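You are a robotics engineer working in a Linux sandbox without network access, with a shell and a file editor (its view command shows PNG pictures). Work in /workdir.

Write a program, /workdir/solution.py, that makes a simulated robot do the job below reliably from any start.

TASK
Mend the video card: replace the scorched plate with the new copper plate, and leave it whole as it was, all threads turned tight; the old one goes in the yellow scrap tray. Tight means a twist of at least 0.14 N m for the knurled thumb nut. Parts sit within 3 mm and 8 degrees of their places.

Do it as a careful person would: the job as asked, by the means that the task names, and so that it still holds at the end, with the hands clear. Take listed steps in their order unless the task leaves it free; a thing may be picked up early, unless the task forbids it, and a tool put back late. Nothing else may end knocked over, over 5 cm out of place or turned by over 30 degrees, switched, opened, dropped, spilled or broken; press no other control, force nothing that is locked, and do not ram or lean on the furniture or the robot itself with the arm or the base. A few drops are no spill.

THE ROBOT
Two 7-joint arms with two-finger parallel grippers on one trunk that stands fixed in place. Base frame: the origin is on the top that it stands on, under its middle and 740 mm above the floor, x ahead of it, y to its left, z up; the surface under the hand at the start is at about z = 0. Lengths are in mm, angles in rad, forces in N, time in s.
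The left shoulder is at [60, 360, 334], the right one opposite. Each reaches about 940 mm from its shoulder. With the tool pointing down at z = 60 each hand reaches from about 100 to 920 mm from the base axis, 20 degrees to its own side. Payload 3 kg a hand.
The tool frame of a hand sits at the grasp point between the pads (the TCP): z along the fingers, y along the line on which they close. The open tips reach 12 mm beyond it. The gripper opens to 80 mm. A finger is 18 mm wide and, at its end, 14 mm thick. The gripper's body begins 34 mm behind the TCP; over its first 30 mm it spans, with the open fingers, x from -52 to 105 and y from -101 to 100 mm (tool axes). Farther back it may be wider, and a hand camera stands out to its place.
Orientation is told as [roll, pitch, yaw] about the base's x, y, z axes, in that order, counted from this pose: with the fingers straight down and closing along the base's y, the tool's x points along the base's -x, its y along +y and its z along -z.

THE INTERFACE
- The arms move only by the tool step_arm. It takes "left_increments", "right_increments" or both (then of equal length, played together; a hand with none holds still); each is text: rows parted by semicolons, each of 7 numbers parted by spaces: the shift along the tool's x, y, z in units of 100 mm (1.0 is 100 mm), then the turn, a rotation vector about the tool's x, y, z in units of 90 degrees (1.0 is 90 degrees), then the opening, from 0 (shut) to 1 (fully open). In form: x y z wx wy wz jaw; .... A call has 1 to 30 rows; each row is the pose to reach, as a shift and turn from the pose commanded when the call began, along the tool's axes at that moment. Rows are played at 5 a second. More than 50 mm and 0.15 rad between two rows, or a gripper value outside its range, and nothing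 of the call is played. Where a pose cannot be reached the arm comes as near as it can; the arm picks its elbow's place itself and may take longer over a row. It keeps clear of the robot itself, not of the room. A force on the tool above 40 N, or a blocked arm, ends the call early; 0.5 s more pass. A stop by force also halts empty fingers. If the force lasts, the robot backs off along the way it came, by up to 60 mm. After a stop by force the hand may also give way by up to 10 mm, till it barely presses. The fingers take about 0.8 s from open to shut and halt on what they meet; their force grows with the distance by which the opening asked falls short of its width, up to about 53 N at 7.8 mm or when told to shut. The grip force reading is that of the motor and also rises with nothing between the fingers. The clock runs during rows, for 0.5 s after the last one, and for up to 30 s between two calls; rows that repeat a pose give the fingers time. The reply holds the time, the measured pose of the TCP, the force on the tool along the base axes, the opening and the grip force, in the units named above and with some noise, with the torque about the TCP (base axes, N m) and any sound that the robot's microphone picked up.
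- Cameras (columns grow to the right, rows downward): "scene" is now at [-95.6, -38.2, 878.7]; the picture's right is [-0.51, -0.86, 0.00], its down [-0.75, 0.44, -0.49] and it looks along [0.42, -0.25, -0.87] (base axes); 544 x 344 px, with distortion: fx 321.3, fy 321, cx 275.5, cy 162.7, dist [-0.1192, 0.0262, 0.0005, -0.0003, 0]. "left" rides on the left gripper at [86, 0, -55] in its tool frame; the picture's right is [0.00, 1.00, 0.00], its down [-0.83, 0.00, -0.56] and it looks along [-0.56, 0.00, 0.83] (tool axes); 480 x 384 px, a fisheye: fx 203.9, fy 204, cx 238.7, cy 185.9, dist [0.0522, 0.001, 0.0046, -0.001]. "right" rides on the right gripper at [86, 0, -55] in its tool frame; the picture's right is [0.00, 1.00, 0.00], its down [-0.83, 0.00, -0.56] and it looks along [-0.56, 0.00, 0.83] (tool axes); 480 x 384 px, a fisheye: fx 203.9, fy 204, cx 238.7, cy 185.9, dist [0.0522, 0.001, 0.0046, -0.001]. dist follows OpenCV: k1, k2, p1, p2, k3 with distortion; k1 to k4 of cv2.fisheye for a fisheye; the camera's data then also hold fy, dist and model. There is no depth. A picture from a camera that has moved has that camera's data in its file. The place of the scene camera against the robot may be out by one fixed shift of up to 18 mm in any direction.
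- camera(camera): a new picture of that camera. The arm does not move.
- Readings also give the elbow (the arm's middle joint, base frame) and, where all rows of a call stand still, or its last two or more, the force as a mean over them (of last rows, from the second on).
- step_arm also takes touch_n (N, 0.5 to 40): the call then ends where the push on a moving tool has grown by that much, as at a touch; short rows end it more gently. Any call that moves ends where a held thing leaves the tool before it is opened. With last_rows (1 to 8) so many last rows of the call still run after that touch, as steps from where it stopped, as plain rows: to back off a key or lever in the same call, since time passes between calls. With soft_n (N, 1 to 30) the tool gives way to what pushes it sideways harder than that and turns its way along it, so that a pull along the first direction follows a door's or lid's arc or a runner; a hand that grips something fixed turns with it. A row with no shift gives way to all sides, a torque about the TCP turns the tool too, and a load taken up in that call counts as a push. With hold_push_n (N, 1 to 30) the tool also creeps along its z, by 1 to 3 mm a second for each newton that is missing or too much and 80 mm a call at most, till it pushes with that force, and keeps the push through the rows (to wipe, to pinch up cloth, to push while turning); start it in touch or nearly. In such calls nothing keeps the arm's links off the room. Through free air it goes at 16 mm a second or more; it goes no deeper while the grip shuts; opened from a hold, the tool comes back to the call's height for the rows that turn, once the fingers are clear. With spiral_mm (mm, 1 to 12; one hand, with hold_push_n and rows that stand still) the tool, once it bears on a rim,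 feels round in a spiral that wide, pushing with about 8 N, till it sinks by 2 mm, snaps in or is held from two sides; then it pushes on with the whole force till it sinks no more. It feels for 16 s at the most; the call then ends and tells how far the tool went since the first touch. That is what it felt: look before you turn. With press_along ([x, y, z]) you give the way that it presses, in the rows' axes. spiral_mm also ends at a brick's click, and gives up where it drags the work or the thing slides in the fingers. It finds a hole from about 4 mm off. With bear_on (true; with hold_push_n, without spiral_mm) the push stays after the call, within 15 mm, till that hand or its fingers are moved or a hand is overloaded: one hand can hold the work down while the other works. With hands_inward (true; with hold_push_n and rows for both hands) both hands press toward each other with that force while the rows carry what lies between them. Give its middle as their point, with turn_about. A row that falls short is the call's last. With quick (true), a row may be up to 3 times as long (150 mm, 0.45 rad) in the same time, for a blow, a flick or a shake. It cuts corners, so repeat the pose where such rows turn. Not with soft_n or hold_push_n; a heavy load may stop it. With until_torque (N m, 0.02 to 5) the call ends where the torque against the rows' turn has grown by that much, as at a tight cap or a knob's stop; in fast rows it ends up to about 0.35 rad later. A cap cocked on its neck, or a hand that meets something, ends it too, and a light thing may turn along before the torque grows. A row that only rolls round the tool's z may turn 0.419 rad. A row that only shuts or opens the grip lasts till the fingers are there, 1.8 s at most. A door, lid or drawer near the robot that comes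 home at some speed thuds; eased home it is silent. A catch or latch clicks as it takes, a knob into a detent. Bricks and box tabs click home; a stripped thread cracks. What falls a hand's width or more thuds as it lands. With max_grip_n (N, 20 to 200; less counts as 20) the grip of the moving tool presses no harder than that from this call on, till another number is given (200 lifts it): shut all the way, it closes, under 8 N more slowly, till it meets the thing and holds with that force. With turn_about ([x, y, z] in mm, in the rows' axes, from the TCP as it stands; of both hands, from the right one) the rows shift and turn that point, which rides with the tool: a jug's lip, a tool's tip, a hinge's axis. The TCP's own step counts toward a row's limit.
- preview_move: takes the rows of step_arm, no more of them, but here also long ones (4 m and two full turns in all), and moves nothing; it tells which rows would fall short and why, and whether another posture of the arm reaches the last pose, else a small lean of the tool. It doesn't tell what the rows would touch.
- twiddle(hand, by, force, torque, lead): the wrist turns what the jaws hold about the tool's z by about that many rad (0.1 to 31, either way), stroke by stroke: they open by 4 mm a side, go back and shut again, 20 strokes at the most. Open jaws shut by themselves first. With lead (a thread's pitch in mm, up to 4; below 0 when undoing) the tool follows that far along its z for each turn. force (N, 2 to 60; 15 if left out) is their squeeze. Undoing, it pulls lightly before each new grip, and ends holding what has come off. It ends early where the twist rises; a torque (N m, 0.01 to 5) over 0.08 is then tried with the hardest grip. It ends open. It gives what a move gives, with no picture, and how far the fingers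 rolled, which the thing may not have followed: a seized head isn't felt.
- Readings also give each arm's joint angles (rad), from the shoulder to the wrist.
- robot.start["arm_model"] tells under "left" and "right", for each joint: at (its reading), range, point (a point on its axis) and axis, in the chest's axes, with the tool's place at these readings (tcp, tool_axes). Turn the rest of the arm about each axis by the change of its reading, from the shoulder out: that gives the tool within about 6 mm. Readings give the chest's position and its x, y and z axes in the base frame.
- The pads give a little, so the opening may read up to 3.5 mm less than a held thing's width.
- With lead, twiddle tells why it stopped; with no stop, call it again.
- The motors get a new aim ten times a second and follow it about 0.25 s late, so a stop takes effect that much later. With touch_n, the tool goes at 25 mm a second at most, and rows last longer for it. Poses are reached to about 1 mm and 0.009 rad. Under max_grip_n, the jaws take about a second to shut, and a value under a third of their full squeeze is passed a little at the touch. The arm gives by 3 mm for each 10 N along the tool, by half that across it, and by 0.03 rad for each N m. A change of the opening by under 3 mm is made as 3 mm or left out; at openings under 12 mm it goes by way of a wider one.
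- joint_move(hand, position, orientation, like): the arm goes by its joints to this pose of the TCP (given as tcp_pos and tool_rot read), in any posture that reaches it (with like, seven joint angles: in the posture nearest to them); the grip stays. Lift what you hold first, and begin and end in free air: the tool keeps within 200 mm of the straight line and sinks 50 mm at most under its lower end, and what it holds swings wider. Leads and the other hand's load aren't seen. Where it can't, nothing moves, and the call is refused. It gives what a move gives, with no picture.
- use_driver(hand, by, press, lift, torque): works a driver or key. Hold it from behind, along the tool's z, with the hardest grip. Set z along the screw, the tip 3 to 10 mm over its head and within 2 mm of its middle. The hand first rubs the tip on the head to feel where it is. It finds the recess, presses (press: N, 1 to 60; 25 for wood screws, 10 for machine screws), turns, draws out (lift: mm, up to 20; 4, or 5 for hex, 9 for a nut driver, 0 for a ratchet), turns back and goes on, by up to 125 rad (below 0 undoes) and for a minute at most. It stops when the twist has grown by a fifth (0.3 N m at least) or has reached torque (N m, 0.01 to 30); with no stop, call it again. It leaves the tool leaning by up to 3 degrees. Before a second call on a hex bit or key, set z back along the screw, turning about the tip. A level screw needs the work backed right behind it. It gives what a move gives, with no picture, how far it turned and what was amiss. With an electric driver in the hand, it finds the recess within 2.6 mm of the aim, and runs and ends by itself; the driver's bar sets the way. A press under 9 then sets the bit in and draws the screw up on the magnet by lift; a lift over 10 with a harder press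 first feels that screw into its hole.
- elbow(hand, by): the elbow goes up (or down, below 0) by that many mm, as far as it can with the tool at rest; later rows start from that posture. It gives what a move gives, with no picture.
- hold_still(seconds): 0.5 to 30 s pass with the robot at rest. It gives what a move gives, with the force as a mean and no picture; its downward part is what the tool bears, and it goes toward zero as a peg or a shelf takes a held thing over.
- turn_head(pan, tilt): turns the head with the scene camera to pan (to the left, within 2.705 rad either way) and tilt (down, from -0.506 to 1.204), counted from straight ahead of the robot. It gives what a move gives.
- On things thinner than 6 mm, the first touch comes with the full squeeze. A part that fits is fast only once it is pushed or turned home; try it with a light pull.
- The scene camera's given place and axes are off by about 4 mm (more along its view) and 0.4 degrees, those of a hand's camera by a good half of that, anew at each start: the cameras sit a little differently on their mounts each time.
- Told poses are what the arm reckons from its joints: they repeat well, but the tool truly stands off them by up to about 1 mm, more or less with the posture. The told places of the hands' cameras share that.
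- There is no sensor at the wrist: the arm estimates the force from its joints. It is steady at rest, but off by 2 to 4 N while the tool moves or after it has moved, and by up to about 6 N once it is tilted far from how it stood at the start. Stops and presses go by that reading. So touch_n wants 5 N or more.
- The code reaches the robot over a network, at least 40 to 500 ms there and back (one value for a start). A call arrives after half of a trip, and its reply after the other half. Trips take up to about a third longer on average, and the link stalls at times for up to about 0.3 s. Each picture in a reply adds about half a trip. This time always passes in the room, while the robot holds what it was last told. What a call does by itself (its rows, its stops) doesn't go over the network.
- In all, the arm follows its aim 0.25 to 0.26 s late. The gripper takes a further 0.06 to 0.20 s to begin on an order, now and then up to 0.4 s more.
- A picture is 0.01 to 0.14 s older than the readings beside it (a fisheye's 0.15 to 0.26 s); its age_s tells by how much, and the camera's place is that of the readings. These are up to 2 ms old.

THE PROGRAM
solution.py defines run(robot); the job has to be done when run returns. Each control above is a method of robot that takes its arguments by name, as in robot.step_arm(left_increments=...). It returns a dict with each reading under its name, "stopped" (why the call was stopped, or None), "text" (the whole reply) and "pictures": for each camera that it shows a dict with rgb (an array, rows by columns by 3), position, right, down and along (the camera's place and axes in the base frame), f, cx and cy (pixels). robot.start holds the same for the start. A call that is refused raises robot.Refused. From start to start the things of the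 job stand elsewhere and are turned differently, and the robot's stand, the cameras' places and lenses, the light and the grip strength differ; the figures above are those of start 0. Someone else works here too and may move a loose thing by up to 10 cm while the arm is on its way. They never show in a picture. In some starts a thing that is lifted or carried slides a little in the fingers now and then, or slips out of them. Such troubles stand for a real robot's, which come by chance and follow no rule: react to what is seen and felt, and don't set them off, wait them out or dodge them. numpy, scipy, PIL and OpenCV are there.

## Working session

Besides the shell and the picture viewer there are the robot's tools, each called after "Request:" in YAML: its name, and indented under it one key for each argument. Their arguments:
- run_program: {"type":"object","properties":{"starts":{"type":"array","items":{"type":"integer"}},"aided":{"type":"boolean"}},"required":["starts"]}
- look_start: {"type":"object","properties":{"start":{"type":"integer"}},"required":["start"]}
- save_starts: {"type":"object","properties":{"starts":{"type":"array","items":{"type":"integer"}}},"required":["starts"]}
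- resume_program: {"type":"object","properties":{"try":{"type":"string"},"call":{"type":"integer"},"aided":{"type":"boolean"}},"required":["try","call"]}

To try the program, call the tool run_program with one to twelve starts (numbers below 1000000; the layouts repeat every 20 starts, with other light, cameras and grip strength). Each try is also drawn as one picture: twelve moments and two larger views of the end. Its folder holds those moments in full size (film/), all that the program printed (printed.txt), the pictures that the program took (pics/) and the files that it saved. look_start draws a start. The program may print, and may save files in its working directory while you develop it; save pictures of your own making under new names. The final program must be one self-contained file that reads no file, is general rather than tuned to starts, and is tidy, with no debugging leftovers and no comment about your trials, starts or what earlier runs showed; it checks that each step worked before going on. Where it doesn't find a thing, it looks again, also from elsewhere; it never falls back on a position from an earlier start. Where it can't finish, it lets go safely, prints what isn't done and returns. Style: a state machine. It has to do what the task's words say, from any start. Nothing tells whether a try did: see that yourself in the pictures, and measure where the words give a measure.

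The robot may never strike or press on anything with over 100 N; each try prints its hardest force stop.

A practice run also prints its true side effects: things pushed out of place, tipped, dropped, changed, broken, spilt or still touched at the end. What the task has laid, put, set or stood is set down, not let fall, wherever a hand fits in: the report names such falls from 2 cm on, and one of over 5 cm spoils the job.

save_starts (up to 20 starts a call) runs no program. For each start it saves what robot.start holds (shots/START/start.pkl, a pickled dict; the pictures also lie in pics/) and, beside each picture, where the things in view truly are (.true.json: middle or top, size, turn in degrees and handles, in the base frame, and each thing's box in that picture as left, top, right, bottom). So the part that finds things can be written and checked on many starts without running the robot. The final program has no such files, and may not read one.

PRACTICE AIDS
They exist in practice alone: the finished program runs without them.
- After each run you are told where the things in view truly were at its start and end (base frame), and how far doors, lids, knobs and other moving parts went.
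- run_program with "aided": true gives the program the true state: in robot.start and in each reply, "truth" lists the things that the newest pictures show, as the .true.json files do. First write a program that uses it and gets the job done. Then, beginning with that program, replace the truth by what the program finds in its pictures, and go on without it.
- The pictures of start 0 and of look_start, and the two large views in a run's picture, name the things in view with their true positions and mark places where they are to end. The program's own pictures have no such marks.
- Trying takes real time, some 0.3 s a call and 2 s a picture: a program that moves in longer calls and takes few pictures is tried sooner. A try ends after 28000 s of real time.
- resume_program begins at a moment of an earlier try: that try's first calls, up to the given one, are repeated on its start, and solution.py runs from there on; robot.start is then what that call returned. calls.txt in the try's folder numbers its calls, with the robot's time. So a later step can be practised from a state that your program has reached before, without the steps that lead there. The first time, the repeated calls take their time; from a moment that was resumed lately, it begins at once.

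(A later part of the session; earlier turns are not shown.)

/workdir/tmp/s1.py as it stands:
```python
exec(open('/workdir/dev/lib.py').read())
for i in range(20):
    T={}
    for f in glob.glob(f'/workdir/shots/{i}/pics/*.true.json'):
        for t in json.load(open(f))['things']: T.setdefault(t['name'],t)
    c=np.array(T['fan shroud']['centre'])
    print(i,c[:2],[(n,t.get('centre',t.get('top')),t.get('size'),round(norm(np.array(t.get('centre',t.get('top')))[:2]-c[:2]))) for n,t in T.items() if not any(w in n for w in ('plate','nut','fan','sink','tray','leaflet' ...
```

```bash
cd /workdir; cat dev/s1.py; cat dev/rl.py; cat dev/tail.py; cat dev/mkdrop.py; cat dev/build.sh; ls runs | tail -30
```

```text
"""sightings on logged pictures: s1.py RUN part "[idx]" x,y,z reach"""
exec(open('/workdir/dev/rl.py').read().split("if __name__")[0])
exec(open('/workdir/dev/dry.py').read().split("OUT=[]")[0])
def rep(m): return np.r_[m[:3, 3], np.degrees(turn_of(m))].round(2)
def job_for(run):
    i=int(run.split('start')[1])%20; room,card,L=room_for(i); job=Job(Bot(i)); job.note_card(card); return job
if __name__=='__main__' and sys.argv[0].endswith('s1.py'):
    job=job_for(sys.argv[1]); VV=views(sys.argv[1]); vs=[VV[i] for i in eval(sys.argv[3])]
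    part=eval('job.'+sys.argv[2]); near=level(*eval(sys.argv[4])); t=time.time()
    _fit=Kind.fit; F=[]
    def fit(s,*a,**k): r=_fit(s,*a,**k); F.append((round(r[1],2),s.size,rep(r[0]))); return r
    Kind.fit=fit
    for kind,place in job.sightings(part,vs,near,float(sys.argv[5])): print(kind.size,rep(place))
    print(len(F),'fits %.0fs'%(time.time()-t))
    seen=[]
    for f in sorted(F,key=lambda f:-f[0]):
        if all(norm(f[2]-s[2])>4 for s in seen): seen.append(f); print('   ',*f)
        if len(seen)>7: break
    print([(t['name'],t['centre'],t['yaw'],t['tilt']) for t in vs[0].truth if part.name.split()[-1] in t['name']])
exec(open('/workdir/dev/vlib.py').read())
def views(run):
    out=[]; W={}
    for l in pickle.load(open(f'/workdir/runs/{run}/log.pkl','rb')):
        if l['cam']!='scene' and l['tool'][2,3]>250: W.setdefault(l['cam'],[]).append(white_of(l['pic']))
        v=View(l['pic'],np.zeros(6) if l['shift'] is None else l['shift'],l['tool'],l['width'] or 80,l['white'] if l.get('white') is not None else np.median(W.get(l['cam'],[np.ones(3)]),0)); v.raw=l['pic']['rgb']; v.truth=l['truth']; v.state=l['state']; v.n=l['n']; out.append(v)
    return out
def tagged(v,i,sc=1):
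    im=cv2.resize(v.raw[:,:,::-1],None,fx=sc,fy=sc,interpolation=cv2.INTER_CUBIC); cv2.putText(im,'%d %s'%(i,v.state),(5,20),0,0.6,(0,255,255),1); return im
if __name__=='__main__' and len(sys.argv)>2 and sys.argv[0].endswith('rl.py'):
    V=views(sys.argv[1]); idx=eval(sys.argv[2]); sc=float(sys.argv[3]) if len(sys.argv)>3 else 1
    sheet([tagged(V[i],i,sc) for i in idx],int(sys.argv[4]) if len(sys.argv)>4 else 4)


# ---- development tracing
import pickle, time, traceback
np.set_printoptions(linewidth=220, suppress=True, precision=2)
FITS, LOG, TR = [], [], open('trace.txt', 'w')
def rep(m): return np.r_[m[:3, 3], np.degrees(turn_of(m))].round(2)
def trace(*a): print(*a, file=TR, flush=True)
class Spy:
    def __init__(self, robot):
        self.r, self.start, self.Refused, self.n, self.clock, self.truth = robot, robot.start, robot.Refused, 0, 0, {}
        self.cpu = time.process_time()
    def __getattr__(self, name):
        f = getattr(self.r, name)
        def call(**k):
            self.n += 1
            if self.clock > TIME_CAP: raise SystemError('time cap')
            t_before = self.clock + time.process_time() - self.cpu
            try: r = f(**k)
            except self.Refused as e:
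                trace('   #%d' % self.n, name, 'REFUSED', np.array(k.get('like', [])), np.array(k.get('position', [])), str(e)[:200]); raise
            self.clock = r.get('clock', self.clock); self.cpu = time.process_time()
            T = r.get('truth') or []
            T = [t for t in (T if isinstance(T, list) else T['things']) if 'centre' in t]
            if name == 'camera':
                arm = JOB.arms.get(k['camera'])
                LOG.append(dict(n=self.n, cam=k['camera'], pic=r['pictures'][k['camera']], truth=T, state=STATE[0], tool=arm and arm.tool.copy(), width=arm and arm.width, shift=arm and arm.lens_shift.copy(), white=arm and np.median(arm.whites, 0)))
                trace('   #%d picture %d' % (self.n, len(LOG) - 1), '; '.join('%s %s y%s t%s' % (t['name'].split()[0] if 'plate' in t['name'] else t['name'].split()[-1], t['centre'], t['yaw'], t['tilt']) for t in T if any(w in t['name'] for w in WATCH[0])))
            elif name == 'preview_move':
                if 'short' in r['text']: trace('   #%d preview' % self.n, r['text'][:230])
            else:
                h = k.get('hand') or ('left' if 'left_increments' in k else 'right')
                opt = {a: b for a, b in k.items() if 'incr' not in a and a not in ('hand', 'position', 'orientation', 'like', 'press_along')}
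                rows = k.get(h + '_increments', '').count(';') + 1
                extra = ' | '.join(l for l in r['text'].split('\n') if not l.startswith(('left', 'right', 'chest', 'head', 'clock')))[:260]
                trace('   #%d t%.0f %s %s' % (self.n, self.clock, h[0], 'rows%d' % rows if name == 'step_arm' else name), opt or '', r[h + '_tcp_pos'], r[h + '_tool_rot'], 'F', r[h + '_force'], 'Mz', r[h + '_moment'][2], 'w', r[h + '_grip_width'], np.array(r[h + '_joint angles']), 'dev %.2f' % np.abs(np.array(k['like']) - r[h + '_joint angles']).max() if name == 'joint_move' else '', extra)
            return r
        return call
STATE, WATCH = [''], [()]
def wrap_method(cls, name, before=None, after=None):
    f = getattr(cls, name)
    def g(self, *a, **k):
        if before: before(self, *a, **k)
        t0 = time.process_time()
        r = f(self, *a, **k)
        if after: after(self, r, time.process_time() - t0, *a, **k)
        return r
    setattr(cls, name, g)
for _s in State:
    if hasattr(Job, _s.name.lower()):
        def _b(self, _s=_s):
            STATE[0] = _s.name; trace('==', _s.name, self.part and self.part.name, self.arm.hand, 't%.0f' % self.robot.clock)
            if _s.name == 'RECOVER': return
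            WATCH[0] = ('nut',) if 'NUT' in _s.name else ('shroud', 'sink', 'fan') if 'COOLER' in _s.name else ('scorched', 'tray') if 'OLD' in _s.name else ('copper',) if 'NEW' in _s.name else ()
        wrap_method(Job, _s.name.lower(), _b)
KINDS = {id(v): k for k, v in globals().items() if isinstance(v, Kind)}
wrap_method(Kind, 'fit', after=lambda s, r, t, views, place, *a, **k: (trace('  fit', KINDS[id(s)], len(views), rep(r[0]), 'q%.2f' % r[1], 'moved', rep(inv(place) @ r[0])), FITS.append((KINDS[id(s)], len(LOG), len(views), place, a, r))))
wrap_method(Room, 'plans', after=lambda s, r, t, *a, **k: trace('  plans', len(r), '%.1fs' % t, *([r[0][0], 'slack %.1f' % s.slack_along(a[0], [r[0][0]], r[0][1][:1] + densify(r[0][1], 30, 0.3))[0]] if r else [])))
wrap_method(Handling, 'slide', after=lambda s, r, t: trace('  slide %.2f' % r, rep(s.held)))
wrap_method(Handling, 'insert', after=lambda s, r, t, target, *a: trace('  insert', r, 'over %.2f' % s.height_over(target), rep(inv(target) @ s.arm.tool @ s.held)))
wrap_method(Job, 'calibrate', after=lambda s, r, t, *a: trace('  calibrated', r is not None and rep(r), s.arm.lens_shift * [1, 1, 1, 1000, 1000, 1000]))
wrap_method(Job, 'ease', after=lambda s, r, t, h: trace('  ease', h, round(r, 1), '%.1fs' % t))
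_leaf = find_leaflet
def find_leaflet(views, card):
    r = _leaf(views, card); trace('  leaflet', None if r is None else rep(r @ level(0, 96.5))); return r
_print = print
def print(*a, **k):
    _print(*a, **k)
    if 'file' not in k: _print('PRINT', *a, file=TR, flush=True)
def run(robot):
    global JOB
    spy = Spy(robot); JOB = Job(spy)
    try: JOB.run()
    except Exception:
        trace(traceback.format_exc()); _print(traceback.format_exc()[-600:])
    finally:
        pickle.dump(LOG, open('log.pkl', 'wb')); pickle.dump(FITS, open('fits.pkl', 'wb')); _print('end t%.0f calls %d' % (spy.clock, spy.n))
MOST_TROUBLES_IN_A_STEP = 4
TIME_CAP = 2200
"""Writes dev/x_drop.py: practice of the recovery, by opening the fingers on the way. mkdrop.py "{layout: (state, part, share)}" """
import pickle,sys
S={tuple(pickle.load(open(f'/workdir/shots/{i}/start.pkl','rb'))['left_tcp_pos']):v for i,v in eval(sys.argv[1]).items()}
open('/workdir/dev/x_drop.py','w').write('''
DROPS = %r
_play, _bring, ARMED, USED = Arm.play, Handling.bring, [None], []
def bring(self, targets):
    start = JOB.robot.start['left_tcp_pos']
    for key, (state, name, share) in DROPS.items():
        if norm(np.subtract(key, start)) < 1.5 and STATE[0] == state and name in self.carried.name and not USED: ARMED[0] = share
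    try: return _bring(self, targets)
    finally: ARMED[0] = None
def play(self, rows, **o):
    if ARMED[0] is None or o or USED: return _play(self, rows, **o)
    k = int(ARMED[0] * (len(rows) - 2)); USED.append(1); trace('PRINT practice drop at row', k, 'of', len(rows))
    _play(self, rows[:k] + [(tool, min(1.0, (self.width + 16) / 80)) for tool, _ in rows[k:k + 3]])
    return False
Arm.play, Handling.bring = play, bring
''' % S)
#!/bin/bash
# build.sh dev|final [extra files]
cd /workdir; mode=$1; shift
if [ $mode = final ]; then cat src/*.py > solution.py; else cat src/*.py dev/tail.py "$@" > solution.py; fi
python3 -m py_compile solution.py && wc -l solution.py
027_start13
027_start14
027_start17
027_start18
027_start2
028_start31
029_start40
029_start41
029_start44
029_start45
029_start51
029_start53
029_start54
029_start56
029_start57
029_start58
029_start59
030_start15
031_start0
031_start1
031_start12
031_start19
031_start2
031_start3
031_start4
031_start5
031_start66
031_start7
031_start78
031_start8
```

```bash
cd /workdir; cat dev/dry.py; for s in 66 4 12; do echo "=== $s"; grep -n "^==\|slide\|PRINT\|insert\|plans\|preview" runs/031_start$s/trace.txt | cut -c1-180 | tail -32; done
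```

```text
"""Offline dry run of the planning for a layout."""
exec(open('/workdir/dev/t12.py').read().split("if __name__")[0])
import inspect
class Bot:
    class Refused(Exception): pass
    def __init__(s,i): s.start=pickle.load(open(f'/workdir/shots/{i}/start.pkl','rb'))
OUT=[]; SWITCH=[True]
def say(*a): OUT.append(' '.join(str(x) for x in a))
def fam(q): return ('F+' if q[4]>1.7 else 'F-' if q[4]<-1.7 else 'n')
def play(self,rows,**o):
    tools=densify([self.tool]+[t for t,_ in rows],30,0.3)
    c=follow(self.hand,[self.joints],tools)[0]
    self.minslack=min(getattr(self,'minslack',99),self.room.slack(self.hand,c).min())
    if np.isnan(c[-1]).any():
        k=np.isnan(c[:,0]).argmax(); say('SHORT',[f.function for f in inspect.stack()[1:5]],'%d/%d'%(k,len(c)),tools[k][:3,3].round(),c[k-1] if k else self.joints)
        if k: self.joints=self.room.joints[self.hand]=c[k-1]; self.tool=tools[k-1]
        self.aim=self.tool.copy(); return False
    self.joints=self.room.joints[self.hand]=c[-1]; self.aim,self.jaw=rows[-1]; self.tool=self.aim.copy(); self.stopped=None
    return True
def hop(self,q):
    self.joints=self.room.joints[self.hand]=q; self.aim=tool_pose(self.hand,q); self.tool=self.aim.copy(); self.hops=getattr(self,'hops',0)+1; return True
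Arm.play,Arm.hop,Arm.can_follow,Arm.look=play,hop,(lambda s,p:True),(lambda s:None)
Kind.fit=lambda s,v,p,*a,**k:(p,1.0)
Handling.holds=lambda s,k:True
Handling.slide=lambda s:0.0
def set_down(s,t): s.arm.move(t@inv(s.held)); s.release()
def insert(s,t,*a): s.arm.move(t@inv(s.held)); return True
Handling.set_down,Handling.insert=set_down,insert
_lifts=Handling.lifts
def lifts(s,*a): say('HIGH'); return _lifts(s,*a)
Handling.lifts=lifts
def make(i,force=None):
    room,card,L=room_for(i); job=Job(Bot(i)); R=job.room
    def colour(views,c,points):
        p=carry(inv(card),points); m=(p[...,0]>-310)|(p[...,1]<-75); m&=(p[...,1]>-340)&(p[...,1]<400)&(p[...,0]<440)
        for f in [Box(level(10, y, 80), (210, 190, 80)) for y in (-360, 360)]: m&=f.ground_distance(points)>0
        m&=np.min([s.ground_distance(points) for s in room.tall[:1]+[Box(card,(262,86,1)),Box(tray,(104,104,1)),Box(L['copper plate']@level(39,0),(150,70,1))]],0)>0
        m&=norm(points[...,:2],axis=-1)>55
        return m[None]*1.0
    globals()['colour_at']=colour
    tray=card@level(288,121,24)
    def survey():
        for arm in job.arms.values(): arm.rise(345)
        job.use(min(SIDE,key=lambda h:norm(card[:3,3]-shoulder(h))))
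        job.hand.look_round(card[:3,3],OVERVIEW_HEIGHT)
        R.tall=room.tall; job.tray.begin_at(tray); job.new_plate.begin_at(at_height(L['copper plate'],19)); job.note_card(card)
        e={h:round(job.ease(h),1) for h in SIDE}; best=force or max(SIDE,key=e.get); say(e)
        if best!=job.arm.hand: job.use(best); job.hand.look_round(card[:3,3],OVERVIEW_HEIGHT)
        say('low views',len(job.hand.look_round(card[:3,3],TRAVEL_HEIGHT+5)))
        job.surveyed=True
    def undo():
        g,s=job.hand.take_up_turning(job.part,-1); say('stroke %.1f tilt %.2f'%(s,tilt_of(g))); a=job.arm; a.play([(t,0) for t in rolled(a.aim,s,9)])
        job.part.put(a.tool@inv(g)); job.hand.lift(job.part,g)
    def tighten():
        g,s=job.hand.take_up_turning(job.part,1); say('stroke %.1f tilt %.2f'%(s,tilt_of(g))); job.part.put(job.part.home); job.part.tight=True
    job.survey,job.undo_nut,job.tighten_nut=survey,undo,tighten
    return job,card
def dry(i,force=None,until=None,verbose=True):
    job,card=make(i,force); state=State.SURVEY; short=[]; failed=None
    while state is not State.DONE and state is not until:
        t0=time.time(); OUT.clear(); part=job.part; name=state.name+(str(job.nuts.index(part)) if 'NUT' in state.name else '')
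        for a in job.arms.values(): a.hops=0; a.minslack=99
        try: getattr(job,state.name.lower())(); state,job.part=job.next_step()
        except Trouble as e:
            print(i,job.arm.hand,name,part and part.name,'TROUBLE',e,*OUT,'%.0fs'%(time.time()-t0),flush=True)
            job.step=state; job.troubles.append((state,part))
            if job.troubles.count((state,part))>(2 if SWITCH[0] else 0) or job.hand.carried is not None: break
            for a in job.arms.values(): a.calibrated=True
            job.work_round(part); short.append('<'+job.arm.hand+'>'); continue
        line='%s %s hops %d slack %.0f %.0fs'%(name,fam(job.arm.joints),job.arm.hops,job.arm.minslack,time.time()-t0)
        if verbose: print(i,job.arm.hand,line,*OUT,rep(inv(card)@part.place)[[0,1,5]].round() if 'PARK' in name else '',flush=True)
        short.append('!'*('HIGH' in OUT)+'S'*any('SHORT' in o for o in OUT)+'%s/%d/%.0f/%.0fs'%(fam(job.arm.joints),job.arm.hops,job.arm.minslack,time.time()-t0))
    if not verbose: print(i,job.arm.hand,state.name,*short,flush=True)
    return job,card
if __name__=='__main__' and sys.argv[0].endswith('dry.py'):
    for a in sys.argv[1].split(','):
        dry(int(a.rstrip('lr')),{'l':'left','r':'right'}.get(a[-1]),verbose=len(sys.argv)>2)
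=== 66
223:  plans 177 0.1s [ 0.6  -0.27  0.72  2.87 -2.77 -0.51 -0.81] slack 5.5
266:  plans 124 0.1s [ 0.75 -1.33  0.61  2.89  0.59  1.54 -1.33] slack 22.0
327:  plans 161 0.1s [ 0.61 -0.27  0.71  2.87 -2.77 -0.51 -0.69] slack 5.7
371:  plans 72 0.0s [ 0.49 -0.3  -0.93  2.84 -0.49  0.53 -1.21] slack 30.6
404:  plans 72 0.0s [ 1.09 -1.05 -0.35  2.88 -0.32  1.3   1.47] slack 24.0
451:  plans 104 0.1s [ 0.65 -0.27  0.71  2.87 -2.78 -0.51 -0.41] slack 5.9
485:  plans 72 0.0s [ 0.49 -0.32 -0.89  2.87 -0.49  0.53 -0.93] slack 26.1
509:PRINT Trouble at "put things right after a trouble": the copper plate is not to be seen.
510:== RECOVER copper plate left t604
512:  plans 175 0.1s [ 0.36 -0.25  0.77  2.85 -2.78 -0.51  0.35] slack 5.4
554:  plans 99 0.1s [ 0.63 -1.41  0.68  2.87  0.67  1.62 -3.13] slack 24.9
618:  plans 161 0.1s [ 0.61 -0.28  0.71  2.87 -2.77 -0.51 -1.05] slack 5.5
656:== FIT_NEW_PLATE copper plate left t696
657:  plans 81 2.4s [ 0.43 -0.53  1.24  2.96  0.5   0.96 -1.17] slack 6.0
668:PRINT Trouble at "fit the copper plate": the copper plate is not where it was.
669:== RECOVER copper plate left t713
672:  plans 140 0.1s [-0.66  0.28  2.25  2.84  2.69 -0.53 -2.45] slack 1.0
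722:== FIT_NEW_PLATE copper plate left t787
723:  plans 0 0.1s
724:  plans 0 0.1s
725:PRINT Trouble at "fit the copper plate": the arm found no way.
726:== RECOVER copper plate left t787
728:  plans 117 0.1s [ 2.35 -0.27 -0.72  2.86  2.78 -0.51 -3.49] slack 5.8
771:  plans 72 0.1s [ 2.4  -1.31 -0.6   2.89 -0.58  1.52 -2.29] slack 22.3
835:  plans 138 0.1s [ 2.2  -0.25 -0.78  2.84  2.78 -0.51 -1.89] slack 5.4
895:  plans 24 0.2s [ 1.1   0.73  0.11  1.01 -0.07  1.4   1.55] slack 48.2
913:  plans 23 0.2s [ 0.99  1.07  0.15  0.94 -0.14  1.14 -2.57] slack 44.2
927:== FIT_NEW_PLATE copper plate right t963
928:  plans 0 0.1s
929:  plans 0 0.1s
930:PRINT Trouble at "fit the copper plate": the arm found no way.
938:PRINT Not done: fit the copper plate; put the heat sink and the shroud back; put the thumb nuts back; turn the thumb nuts tight; check the card.
=== 4
130:  plans 5 1.5s [ 0.01  0.23  0.45  2.55  2.88 -0.39  1.87] slack 9.0
138:== PARK_COOLER shroud left t308
139:  plans 7 6.9s [-0.24  0.18  1.05  2.64  2.77 -0.44 -1.21] slack 9.0
153:  slide 0.39 [   0.17    0.      1.1  -180.     -0.      0.  ]
154:  plans 1 0.8s [-0.23  0.22  1.07  2.65  2.66 -0.42 -1.07] slack 9.0
162:== PARK_COOLER heat sink left t350
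163:  plans 181 3.4s [-0.58  0.33  1.28  2.63  2.76 -0.46 -1.33] slack 9.0
178:  slide 1.80 [  1.4   -0.   -10.71 179.49   0.    13.49]
179:  plans 7 0.8s [-0.48  0.4   1.2   2.64  2.58 -0.42 -1.14] slack 9.0
180:PRINT practice drop at row 0 of 19
182:PRINT Trouble at "take the shroud and the heat sink off": the heat sink slipped out of the fingers.
183:== RECOVER heat sink left t377
186:  plans 178 0.1s [-1.19  0.18  1.88  2.69  2.8  -0.53 -2.29] slack 1.5
232:  plans 72 0.0s [-0.39 -1.46  0.72  2.85  0.72  1.67 -2.57] slack 26.0
307:  plans 72 0.0s [ 0.23 -1.08  0.41  2.87  0.37  1.33  1.67] slack 24.9
374:PRINT Trouble at "put things right after a trouble": the heat sink is not to be seen.
375:== RECOVER heat sink left t521
377:  plans 195 0.1s [-0.43 -1.05  1.35  2.94  1.25  1.1  -2.93] slack 11.8
422:  plans 69 0.0s [-0.26 -1.36  0.66  2.87  0.64  1.57  1.23] slack 17.2
490:  plans 72 0.0s [-0.16 -1.29  0.7   2.83  0.66  1.53 -1.69] slack 32.6
558:PRINT Trouble at "put things right after a trouble": the heat sink is not to be seen.
559:== RECOVER heat sink left t680
561:  plans 138 0.1s [-0.44 -1.08  1.37  2.94  1.27  1.13  1.75] slack 12.3
605:  plans 72 0.0s [-0.38 -1.46  0.81  2.79  0.81  1.7  -1.21] slack 40.7
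674:  plans 72 0.0s [-0.22 -1.57  0.74  2.86  0.75  1.77  1.59] slack 18.9
745:PRINT Trouble at "put things right after a trouble": the heat sink is not to be seen.
746:== RECOVER heat sink left t844
748:  plans 111 0.1s [-0.44 -1.1   1.37  2.93  1.28  1.15 -2.65] slack 12.5
795:  plans 72 0.0s [-0.42 -1.26  0.74  2.8   0.7   1.52  0.43] slack 40.4
864:  plans 72 0.0s [-0.13 -1.27  0.68  2.84  0.64  1.51 -1.01] slack 31.8
932:PRINT Trouble at "put things right after a trouble": the heat sink is not to be seen.
937:PRINT Not done: take the shroud and the heat sink off; put the scorched plate in the tray; fit the copper plate; put the heat sink and the shroud back; put the thumb nuts back;
=== 12
93:  plans 298 11.5s [-0.08  0.16  1.18  2.69  2.77 -0.42 -1.97] slack 9.0
127:  slide 1.52 [   0.      0.     -8.   -109.58  142.8    -0.  ]
128:== PARK_NUT second nut left t267
129:  plans 5 1.6s [ 0.5   0.17  0.57  2.67  2.88 -0.35  1.83] slack 2.6
137:== PARK_COOLER shroud left t282
138:  plans 137 3.9s [-0.06 -0.68  1.49  2.87  1.18  0.74  1.91] slack 9.0
151:  slide 0.63 [  -0.2     0.      1.1  -180.     -0.      0.18]
152:  plans 9 0.8s [-0.09 -0.61  1.52  2.88  1.17  0.67  1.92] slack 9.0
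153:PRINT practice drop at row 4 of 19
155:PRINT Trouble at "take the shroud and the heat sink off": the shroud slipped out of the fingers.
156:== RECOVER shroud left t306
159:  plans 121 0.1s [-0.21 -1.28  1.43  2.92  1.36  1.32  1.59] slack 16.3
192:  plans 72 0.0s [-0.12 -1.29  0.74  2.81  0.71  1.54 -2.37] slack 38.3
251:  plans 72 0.0s [-0.3  -0.35  1.11  2.82  0.61  0.57  1.83] slack 36.2
284:  plans 72 0.0s [ 0.29 -0.99  0.74  2.71  0.62  1.33 -1.89] slack 57.3
347:PRINT Trouble at "put things right after a trouble": the shroud is not to be seen.
348:== RECOVER shroud left t402
350:  plans 94 0.1s [-0.19 -1.18  1.4   2.92  1.32  1.23  1.27] slack 15.4
379:  plans 72 0.0s [-0.13 -1.3   0.75  2.8   0.72  1.56 -2.73] slack 38.6
435:  plans 72 0.0s [ 0.16 -1.1   0.82  2.69  0.72  1.42  0.71] slack 51.6
493:PRINT Trouble at "put things right after a trouble": the shroud is not to be seen.
494:== RECOVER shroud left t472
496:  plans 116 0.1s [-0.19 -1.15  1.39  2.92  1.3   1.2  -2.77] slack 15.1
528:  plans 72 0.0s [-0.23 -1.12  0.86  2.68  0.75  1.44  1.35] slack 64.2
587:  plans 72 0.0s [ 0.21 -1.05  0.79  2.7   0.68  1.38 -2.29] slack 58.9
649:PRINT Trouble at "put things right after a trouble": the shroud is not to be seen.
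650:== RECOVER shroud left t550
652:  plans 79 0.0s [-0.2  -1.24  1.42  2.92  1.35  1.28 -1.09] slack 16.0
686:  plans 72 0.0s [ 0.02 -1.4   0.7   2.86  0.69  1.62  0.79] slack 23.2
748:  plans 72 0.0s [ 0.1  -0.97  0.81  2.66  0.66  1.33 -2.01] slack 67.5
810:PRINT Trouble at "put things right after a trouble": the shroud is not to be seen.
816:PRINT Not done: take the shroud and the heat sink off; put the scorched plate in the tray; fit the copper plate; put the heat sink and the shroud back; put the thumb nuts back;
```

```bash
cd /workdir; python3 dev/rl.py 031_start12 "[15,16,17,18,19,20,21,22]" 1 4; cp tmp/m.png tmp/m12.png; sed -n 150,200p runs/031_start12/trace.txt | cut -c1-220; cat runs/031_start12/printed.txt | head; ls runs/031_start12
```

```text
  fit SHROUD 1 [194.72  70.85 105.87   0.16  -0.11 -89.86] q0.97 moved [0.56 0.02 0.27 0.05 0.03 0.12]
  slide 0.63 [  -0.2     0.      1.1  -180.     -0.      0.18]
  plans 9 0.8s [-0.09 -0.61  1.52  2.88  1.17  0.67  1.92] slack 9.0
PRINT practice drop at row 4 of 19
   #126 t306 l rows7  [246.9, 167.1, 106.9] [0.003, 0.003, 1.571] F [0.4, -1.1, 0.3] Mz -0.08 w 73.1 [-0.14 -0.58  1.33  3.03  1.18  0.62  1.61]  
PRINT Trouble at "take the shroud and the heat sink off": the shroud slipped out of the fingers.
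== RECOVER shroud left t306
   #127 t308 l rows3  [246.7, 166.8, 106.9] [0.002, 0.001, 1.571] F [0.2, -1.2, 0.1] Mz -0.08 w 80.0 [-0.14 -0.58  1.33  3.03  1.18  0.62  1.61]  
   #128 t309 l rows1  [246.3, 166.8, 114.9] [0.002, 0.001, 1.569] F [0.5, -1.1, 0.1] Mz -0.22 w 80.0 [-0.12 -0.68  1.32  3.03  1.2   0.72  1.61]  
  plans 121 0.1s [-0.21 -1.28  1.43  2.92  1.36  1.32  1.59] slack 16.3
   #129 t311 l joint_move  [249.8, 146.1, 136.9] [0.002, 0.011, 1.576] F [-0.2, -1.0, 0.1] Mz -0.06 w 80.0 [-0.17 -0.98  1.37  2.97  1.28  1.02  1.6 ] dev 0.01 
   #130 t312 l joint_move  [246.8, 127.9, 150.1] [-0.002, 0.0, 1.576] F [-1.0, 0.3, -0.2] Mz -0.05 w 80.0 [-0.2  -1.21  1.41  2.92  1.33  1.25  1.61] dev 0.07 
   #132 t314 l rows3  [246.8, 127.9, 150.0] [0.0, 0.002, 1.576] F [-0.8, 0.4, -0.1] Mz -0.06 w 80.0 [-0.2  -1.2   1.41  2.92  1.33  1.25  1.61]  
   #133 picture 17 
   #134 t317 l joint_move  [246.6, 127.5, 150.2] [-0.002, 0.002, 0.223] F [-1.0, -1.4, -0.2] Mz 0.04 w 80.0 [-0.2  -1.24  1.42  2.92  1.35  1.28  0.25] dev 0.04 
   #135 t318 l rows3  [246.5, 127.5, 150.1] [-0.002, 0.002, 0.225] F [-1.1, -1.4, -0.2] Mz 0.04 w 80.0 [-0.2  -1.24  1.42  2.92  1.35  1.28  0.25]  
   #136 picture 18 
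   #137 t322 l joint_move  [246.0, 126.9, 149.9] [0.002, -0.005, -1.129] F [0.3, -1.4, -0.3] Mz -0.05 w 80.0 [-0.18 -1.16  1.4   2.92  1.31  1.2  -1.08] dev 0.04 
   #138 t323 l rows3  [246.1, 127.1, 149.9] [0.001, -0.005, -1.127] F [0.4, -1.5, -0.3] Mz -0.06 w 80.0 [-0.18 -1.16  1.4   2.92  1.31  1.2  -1.08]  
   #139 picture 19 
   #140 t325 l joint_move  [246.1, 127.1, 149.9] [0.001, -0.005, -1.127] F [0.5, -1.4, -0.1] Mz -0.05 w 80.0 [-0.18 -1.16  1.4   2.92  1.31  1.2  -1.08] dev 0.04 
   #141 t328 l joint_move  [246.2, 127.0, 149.7] [0.0, -0.002, -2.475] F [-0.5, 0.1, 1.0] Mz -0.01 w 80.0 [-0.17 -1.11  1.38  2.92  1.28  1.16 -2.42] dev 0.10 
   #142 t330 l rows3  [246.2, 127.1, 149.7] [0.0, -0.002, -2.473] F [-0.7, 0.1, 0.9] Mz -0.01 w 80.0 [-0.17 -1.11  1.38  2.92  1.28  1.16 -2.42]  
   #143 picture 20 
  fit SHROUD 4 [246.9  167.3  105.8   -0.36  -0.09 -89.99] q0.00 moved [ 0.  0. -0. -0. -0. -0.]
  fit SHROUD 4 [246.9  167.3  105.8   -0.36  -0.09 -89.99] q0.00 moved [ 0.  0. -0. -0. -0. -0.]
  fit SHROUD 4 [246.9  167.3  105.8   -0.36  -0.09 -89.99] q0.00 moved [ 0.  0. -0. -0. -0. -0.]
  fit SHROUD 4 [246.9  167.3  105.8    0.     0.   -89.99] q0.00 moved [-0.  0.  0.  0.  0.  0.]
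  fit SHROUD 4 [246.9  167.3  105.8    0.     0.   -89.99] q0.00 moved [-0.  0.  0.  0.  0.  0.]
  fit SHROUD 4 [246.9  167.3  105.8    0.     0.   -89.99] q0.00 moved [-0.  0.  0.  0.  0.  0.]
  fit SHROUD 4 [314.72 164.34  41.    -0.    -0.   108.63] q0.10 moved [ 0.33  1.81 -0.   -0.   -0.    4.36]
  fit SHROUD 4 [335.13 173.13  10.54   0.     0.   109.35] q0.42 moved [  3.82 -20.13 -30.46   0.    -0.     5.07]
  fit SHROUD 4 [334.69 173.19  11.55   2.35  -0.07 110.2 ] q0.44 moved [  3.98 -19.72 -29.45   1.19  -1.62   5.94]
  fit SHROUD 4 [273.06 120.97 106.     0.     0.   104.28] q0.00 moved [ 0.  0.  0.  0.  0. -0.]
  fit SHROUD 4 [273.06 120.97 106.     0.     0.   104.28] q0.00 moved [ 0.  0.  0.  0.  0. -0.]
  fit SHROUD 4 [273.06 120.97 106.     0.     0.   104.28] q0.00 moved [ 0.  0.  0.  0.  0. -0.]
  fit SHROUD 4 [312.81 141.5   52.    -0.     0.   106.91] q0.13 moved [-3.78 -0.15  0.   -0.    0.    2.63]
  fit SHROUD 4 [309.74 142.63  56.52  -0.    -0.   109.22] q0.14 moved [-1.94  2.55  4.52 -0.   -0.    4.94]
  fit SHROUD 4 [313.23 141.65  51.07  -1.67   6.76 105.22] q0.15 moved [-3.75 -0.59 -0.93  3.73  4.73  1.05]
  fit SHROUD 4 [316.04 187.06  29.     0.    -0.   109.13] q0.12 moved [-3.05 -3.42 -0.   -0.   -0.   -2.59]
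  fit SHROUD 4 [328.14 192.22  10.92   0.     0.   109.45] q0.41 moved [ -2.74 -16.57 -18.08   0.    -0.    -2.28]
  fit SHROUD 4 [327.72 191.97  12.01   1.82   0.01 110.13] q0.38 moved [ -2.82 -16.09 -16.99   0.88  -1.28  -1.59]
  plans 72 0.0s [-0.12 -1.29  0.74  2.81  0.71  1.54 -2.37] slack 38.3
   #144 t334 l joint_move  [254.5, 131.0, 236.0] [0.0, -0.012, -2.489] F [-0.9, -1.1, -0.1] Mz -0.05 w 80.0 [-0.09 -1.13  1.02  2.88  0.94  1.28 -2.35] dev 0.08 
   #145 t336 l joint_move  [247.0, 167.3, 325.3] [0.0, 0.0, -2.473] F [-0.5, -0.9, 0.7] Mz 0.06 w 80.0 [-0.05 -1.23  0.7   2.81  0.66  1.49 -2.31] dev 0.07 
   #147 t337 l rows3  [247.1, 167.3, 325.2] [-0.003, 0.0, -2.473] F [-0.6, -0.9, 0.4] Mz 0.06 w 80.0 [-0.05 -1.23  0.7   2.81  0.65  1.49 -2.31]  
   #148 picture 21 
   #149 t341 l joint_move  [247.2, 167.6, 324.8] [0.0, 0.0, -1.124] F [0.0, -0.9, 0.0] Mz 0.14 w 80.0 [-0.06 -1.25  0.71  2.81  0.67  1.5  -0.98] dev 0.02 
   #150 t342 l rows3  [247.3, 167.6, 324.8] [0.0, 0.0, -1.126] F [-0.1, -0.8, -0.1] Mz 0.12 w 80.0 [-0.06 -1.24  0.71  2.81  0.67  1.5  -0.98]  
   #151 picture 22 
   #152 t346 l joint_move  [247.0, 167.8, 324.6] [0.0, 0.002, 0.227] F [0.3, -0.2, 1.2] Mz -0.07 w 80.0 [-0.05 -1.23  0.7   2.81  0.66  1.49  0.39] dev 0.00 
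Trouble at "take the shroud and the heat sink off": the shroud slipped out of the fingers.
Trouble at "put things right after a trouble": the shroud is not to be seen.
Trouble at "put things right after a trouble": the shroud is not to be seen.
Trouble at "put things right after a trouble": the shroud is not to be seen.
Trouble at "put things right after a trouble": the shroud is not to be seen.
Not done: take the shroud and the heat sink off; put the scorched plate in the tray; fit the copper plate; put the heat sink and the shroud back; put the thumb nuts back; turn the thumb nuts tight; check the card.
end t642 calls 325
calls.txt
film
film.png
fits.pkl
log.pkl
pics
printed.txt
solution.py
trace.txt
```

View /workdir/tmp/m12.png

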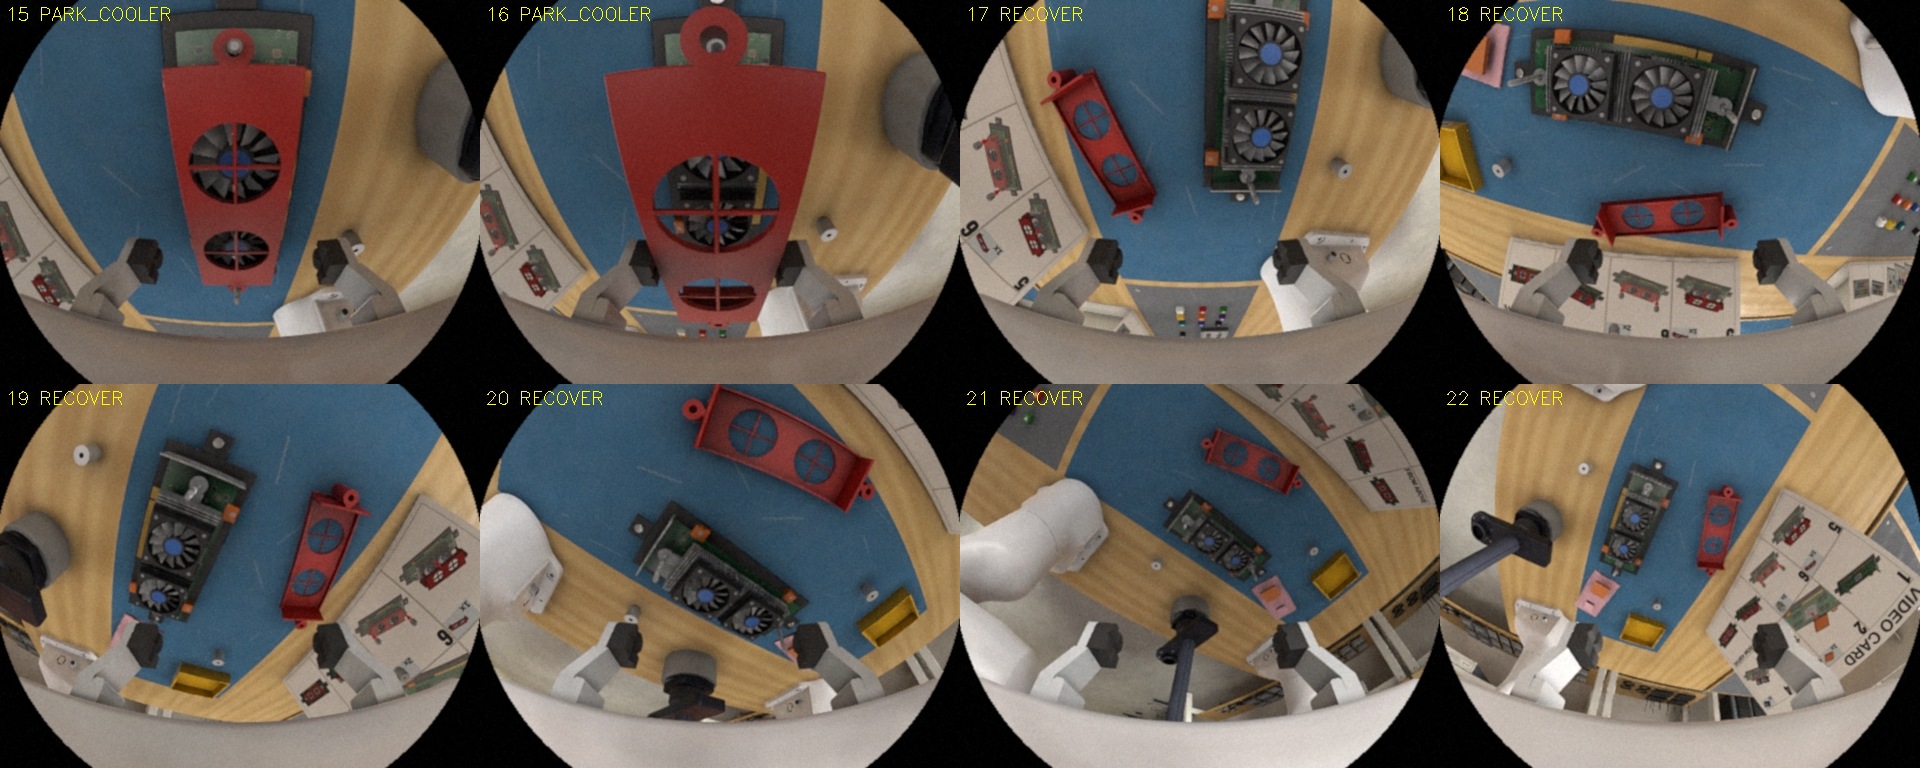

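```bash
cd /workdir; for d in runs/0*_start*; do if [ -f $d/printed.txt ]; then n=$(grep -c "slipped" $d/printed.txt); p=$(grep -c "practice drop" $d/trace.txt 2>/dev/null); if [ "$n" != "0" ]; then echo "$d slipped=$n practice=$p :: $(grep slipped $d/printed.txt | cut -c1-110 | tr '\n' '|') :: $(grep -h 'mended\|Not done' $d/printed.txt | cut -c1-40)"; fi; fi; done; ls runs | wc -l
```

```text
runs/025_start6 slipped=1 practice=0 :: Trouble at "put things right after a trouble": the copper plate slipped out of the fingers.| :: Not done: fit the copper plate; put the 
runs/026_start23 slipped=1 practice=0 :: Trouble at "put the scorched plate in the tray": the scorched plate slipped out of the fingers.| :: The card is mended.
runs/026_start24 slipped=1 practice=0 :: Trouble at "put things right after a trouble": the scorched plate slipped out of the fingers.| :: Not done: put the scorched plate in the 
runs/029_start59 slipped=1 practice=0 :: Trouble at "take the thumb nuts off": the first nut slipped out of the fingers.| :: Not done: take the thumb nuts off; take 
runs/031_start0 slipped=2 practice=1 :: Trouble at "take the shroud and the heat sink off": the shroud slipped out of the fingers.|Trouble at "take the shroud and the heat sink off": the heat sink slipped out of the fingers.| :: Not done: take the shroud and the heat s
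runs/031_start1 slipped=1 practice=1 :: Trouble at "put the heat sink and the shroud back": the shroud slipped out of the fingers.| :: Not done: put the heat sink and the shro
runs/031_start12 slipped=1 practice=1 :: Trouble at "take the shroud and the heat sink off": the shroud slipped out of the fingers.| :: Not done: take the shroud and the heat s
runs/031_start19 slipped=2 practice=1 :: Trouble at "take the thumb nuts off": the first nut slipped out of the fingers.|Trouble at "put the heat sink and the shroud back": the heat sink slipped out of the fingers.| :: The card is mended.
runs/031_start2 slipped=1 practice=1 :: Trouble at "put the scorched plate in the tray": the scorched plate slipped out of the fingers.| :: The card is mended.
runs/031_start3 slipped=2 practice=1 :: Trouble at "put the scorched plate in the tray": the scorched plate slipped out of the fingers.|Trouble at "fit the copper plate": the copper plate slipped out of the fingers.| :: Not done: fit the copper plate; put the 
runs/031_start4 slipped=1 practice=1 :: Trouble at "take the shroud and the heat sink off": the heat sink slipped out of the fingers.| :: Not done: take the shroud and the heat s
runs/031_start5 slipped=2 practice=1 :: Trouble at "take the thumb nuts off": the first nut slipped out of the fingers.|Trouble at "take the shroud and the heat sink off": the heat sink slipped out of the fingers.| :: Not done: put the thumb nuts back; turn 
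runs/031_start7 slipped=3 practice=1 :: Trouble at "take the thumb nuts off": the first nut slipped out of the fingers.|Trouble at "put the heat sink and the shroud back": the shroud slipped out of the fingers.|Trouble at "put the thumb nuts back": the second nut slipped out of the fingers.| :: Not done: put the thumb nuts back; turn 
runs/031_start8 slipped=2 practice=1 :: Trouble at "take the thumb nuts off": the second nut slipped out of the fingers.|Trouble at "put the heat sink and the shroud back": the heat sink slipped out of the fingers.| :: Not done: put the heat sink and the shro
100
```

```bash
cd /workdir; for d in runs/02[4-9]*_start* runs/03*; do echo "$d :: $(grep -c Trouble $d/printed.txt) :: $(grep -h 'mended\|Not done' $d/printed.txt | cut -c1-60) $(grep -h '^end' $d/printed.txt)"; done
```

```text
runs/024_start9 :: 0 ::  end t175 calls 107
runs/025_start13 :: 6 :: Not done: undo the thumb nuts; take the thumb nuts off; take end t456 calls 264
runs/025_start19 :: 5 :: Not done: turn the thumb nuts tight; check the card. end t3814 calls 2373
runs/025_start5 :: 7 :: Not done: put the thumb nuts back; turn the thumb nuts tight end t2369 calls 1234
runs/025_start6 :: 4 :: Not done: fit the copper plate; put the heat sink and the sh end t590 calls 362
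runs/026_start20 :: 5 :: Not done: put the heat sink and the shroud back; put the thu end t971 calls 425
runs/026_start23 :: 3 :: The card is mended. end t1319 calls 712
runs/026_start24 :: 5 :: Not done: put the scorched plate in the tray; fit the copper end t507 calls 272
runs/026_start28 :: 1 :: The card is mended. end t943 calls 474
runs/026_start29 :: 0 :: The card is mended. end t868 calls 454
runs/026_start31 :: 5 :: Not done: put the scorched plate in the tray; fit the copper end t974 calls 536
runs/026_start33 :: 7 :: Not done: take the thumb nuts off; take the shroud and the h end t546 calls 235
runs/026_start36 :: 5 :: Not done: undo the thumb nuts; take the thumb nuts off; take end t259 calls 161
runs/026_start37 :: 5 :: Not done: put the scorched plate in the tray; fit the copper end t802 calls 394
runs/026_start38 :: 5 :: Not done: take the shroud and the heat sink off; put the sco end t730 calls 299
runs/026_start39 :: 1 :: The card is mended. end t813 calls 431
runs/026_start47 :: 0 :: The card is mended. end t849 calls 411
runs/027_start0 :: 0 ::  end t1184 calls 504
runs/027_start1 :: 0 ::  end t1168 calls 538
runs/027_start11 :: 0 ::  end t1100 calls 681
runs/027_start13 :: 0 ::  end t1014 calls 630
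runs/027_start14 :: 0 ::  end t1055 calls 660
runs/027_start17 :: 0 ::  end t1066 calls 637
runs/027_start18 :: 0 ::  end t1050 calls 606
runs/027_start2 :: 0 ::  end t1165 calls 544
runs/028_start31 :: 0 ::  
runs/029_start40 :: 1 :: The card is mended. end t1164 calls 527
runs/029_start41 :: 0 :: The card is mended. end t1239 calls 496
runs/029_start44 :: 0 :: The card is mended. end t999 calls 420
runs/029_start45 :: 0 :: The card is mended. end t919 calls 434
runs/029_start51 :: 0 :: The card is mended. end t1464 calls 606
runs/029_start53 :: 1 :: The card is mended. end t1413 calls 602
runs/029_start54 :: 0 :: The card is mended. end t1378 calls 587
runs/029_start56 :: 1 :: The card is mended. end t1357 calls 740
runs/029_start57 :: 1 :: The card is mended. end t1302 calls 606
runs/029_start58 :: 5 :: Not done: take the shroud and the heat sink off; put the sco end t858 calls 332
runs/029_start59 :: 5 :: Not done: take the thumb nuts off; take the shroud and the h end t576 calls 260
runs/030_start15 ::  ::  
runs/031_start0 :: 6 :: Not done: take the shroud and the heat sink off; put the sco end t785 calls 309
runs/031_start1 :: 5 :: Not done: put the heat sink and the shroud back; put the thu end t932 calls 435
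runs/031_start12 :: 5 :: Not done: take the shroud and the heat sink off; put the sco end t642 calls 325
runs/031_start19 :: 2 :: The card is mended. end t1068 calls 499
runs/031_start2 :: 3 :: The card is mended. end t1603 calls 658
runs/031_start3 :: 7 :: Not done: fit the copper plate; put the heat sink and the sh end t1397 calls 658
runs/031_start4 :: 5 :: Not done: take the shroud and the heat sink off; put the sco end t1045 calls 351
runs/031_start5 :: 8 :: Not done: put the thumb nuts back; turn the thumb nuts tight end t1217 calls 485
runs/031_start66 :: 5 :: Not done: fit the copper plate; put the heat sink and the sh end t976 calls 537
runs/031_start7 :: 11 :: Not done: put the thumb nuts back; turn the thumb nuts tight end t1239 calls 615
runs/031_start78 :: 3 :: The card is mended. end t1736 calls 729
runs/031_start8 :: 6 :: Not done: put the heat sink and the shroud back; put the thu end t665 calls 334grep: runs/030_start15/printed.txt: No such file or directory
grep: runs/030_start15/printed.txt: No such file or directory
grep: runs/030_start15/printed.txt: No such file or directory
```

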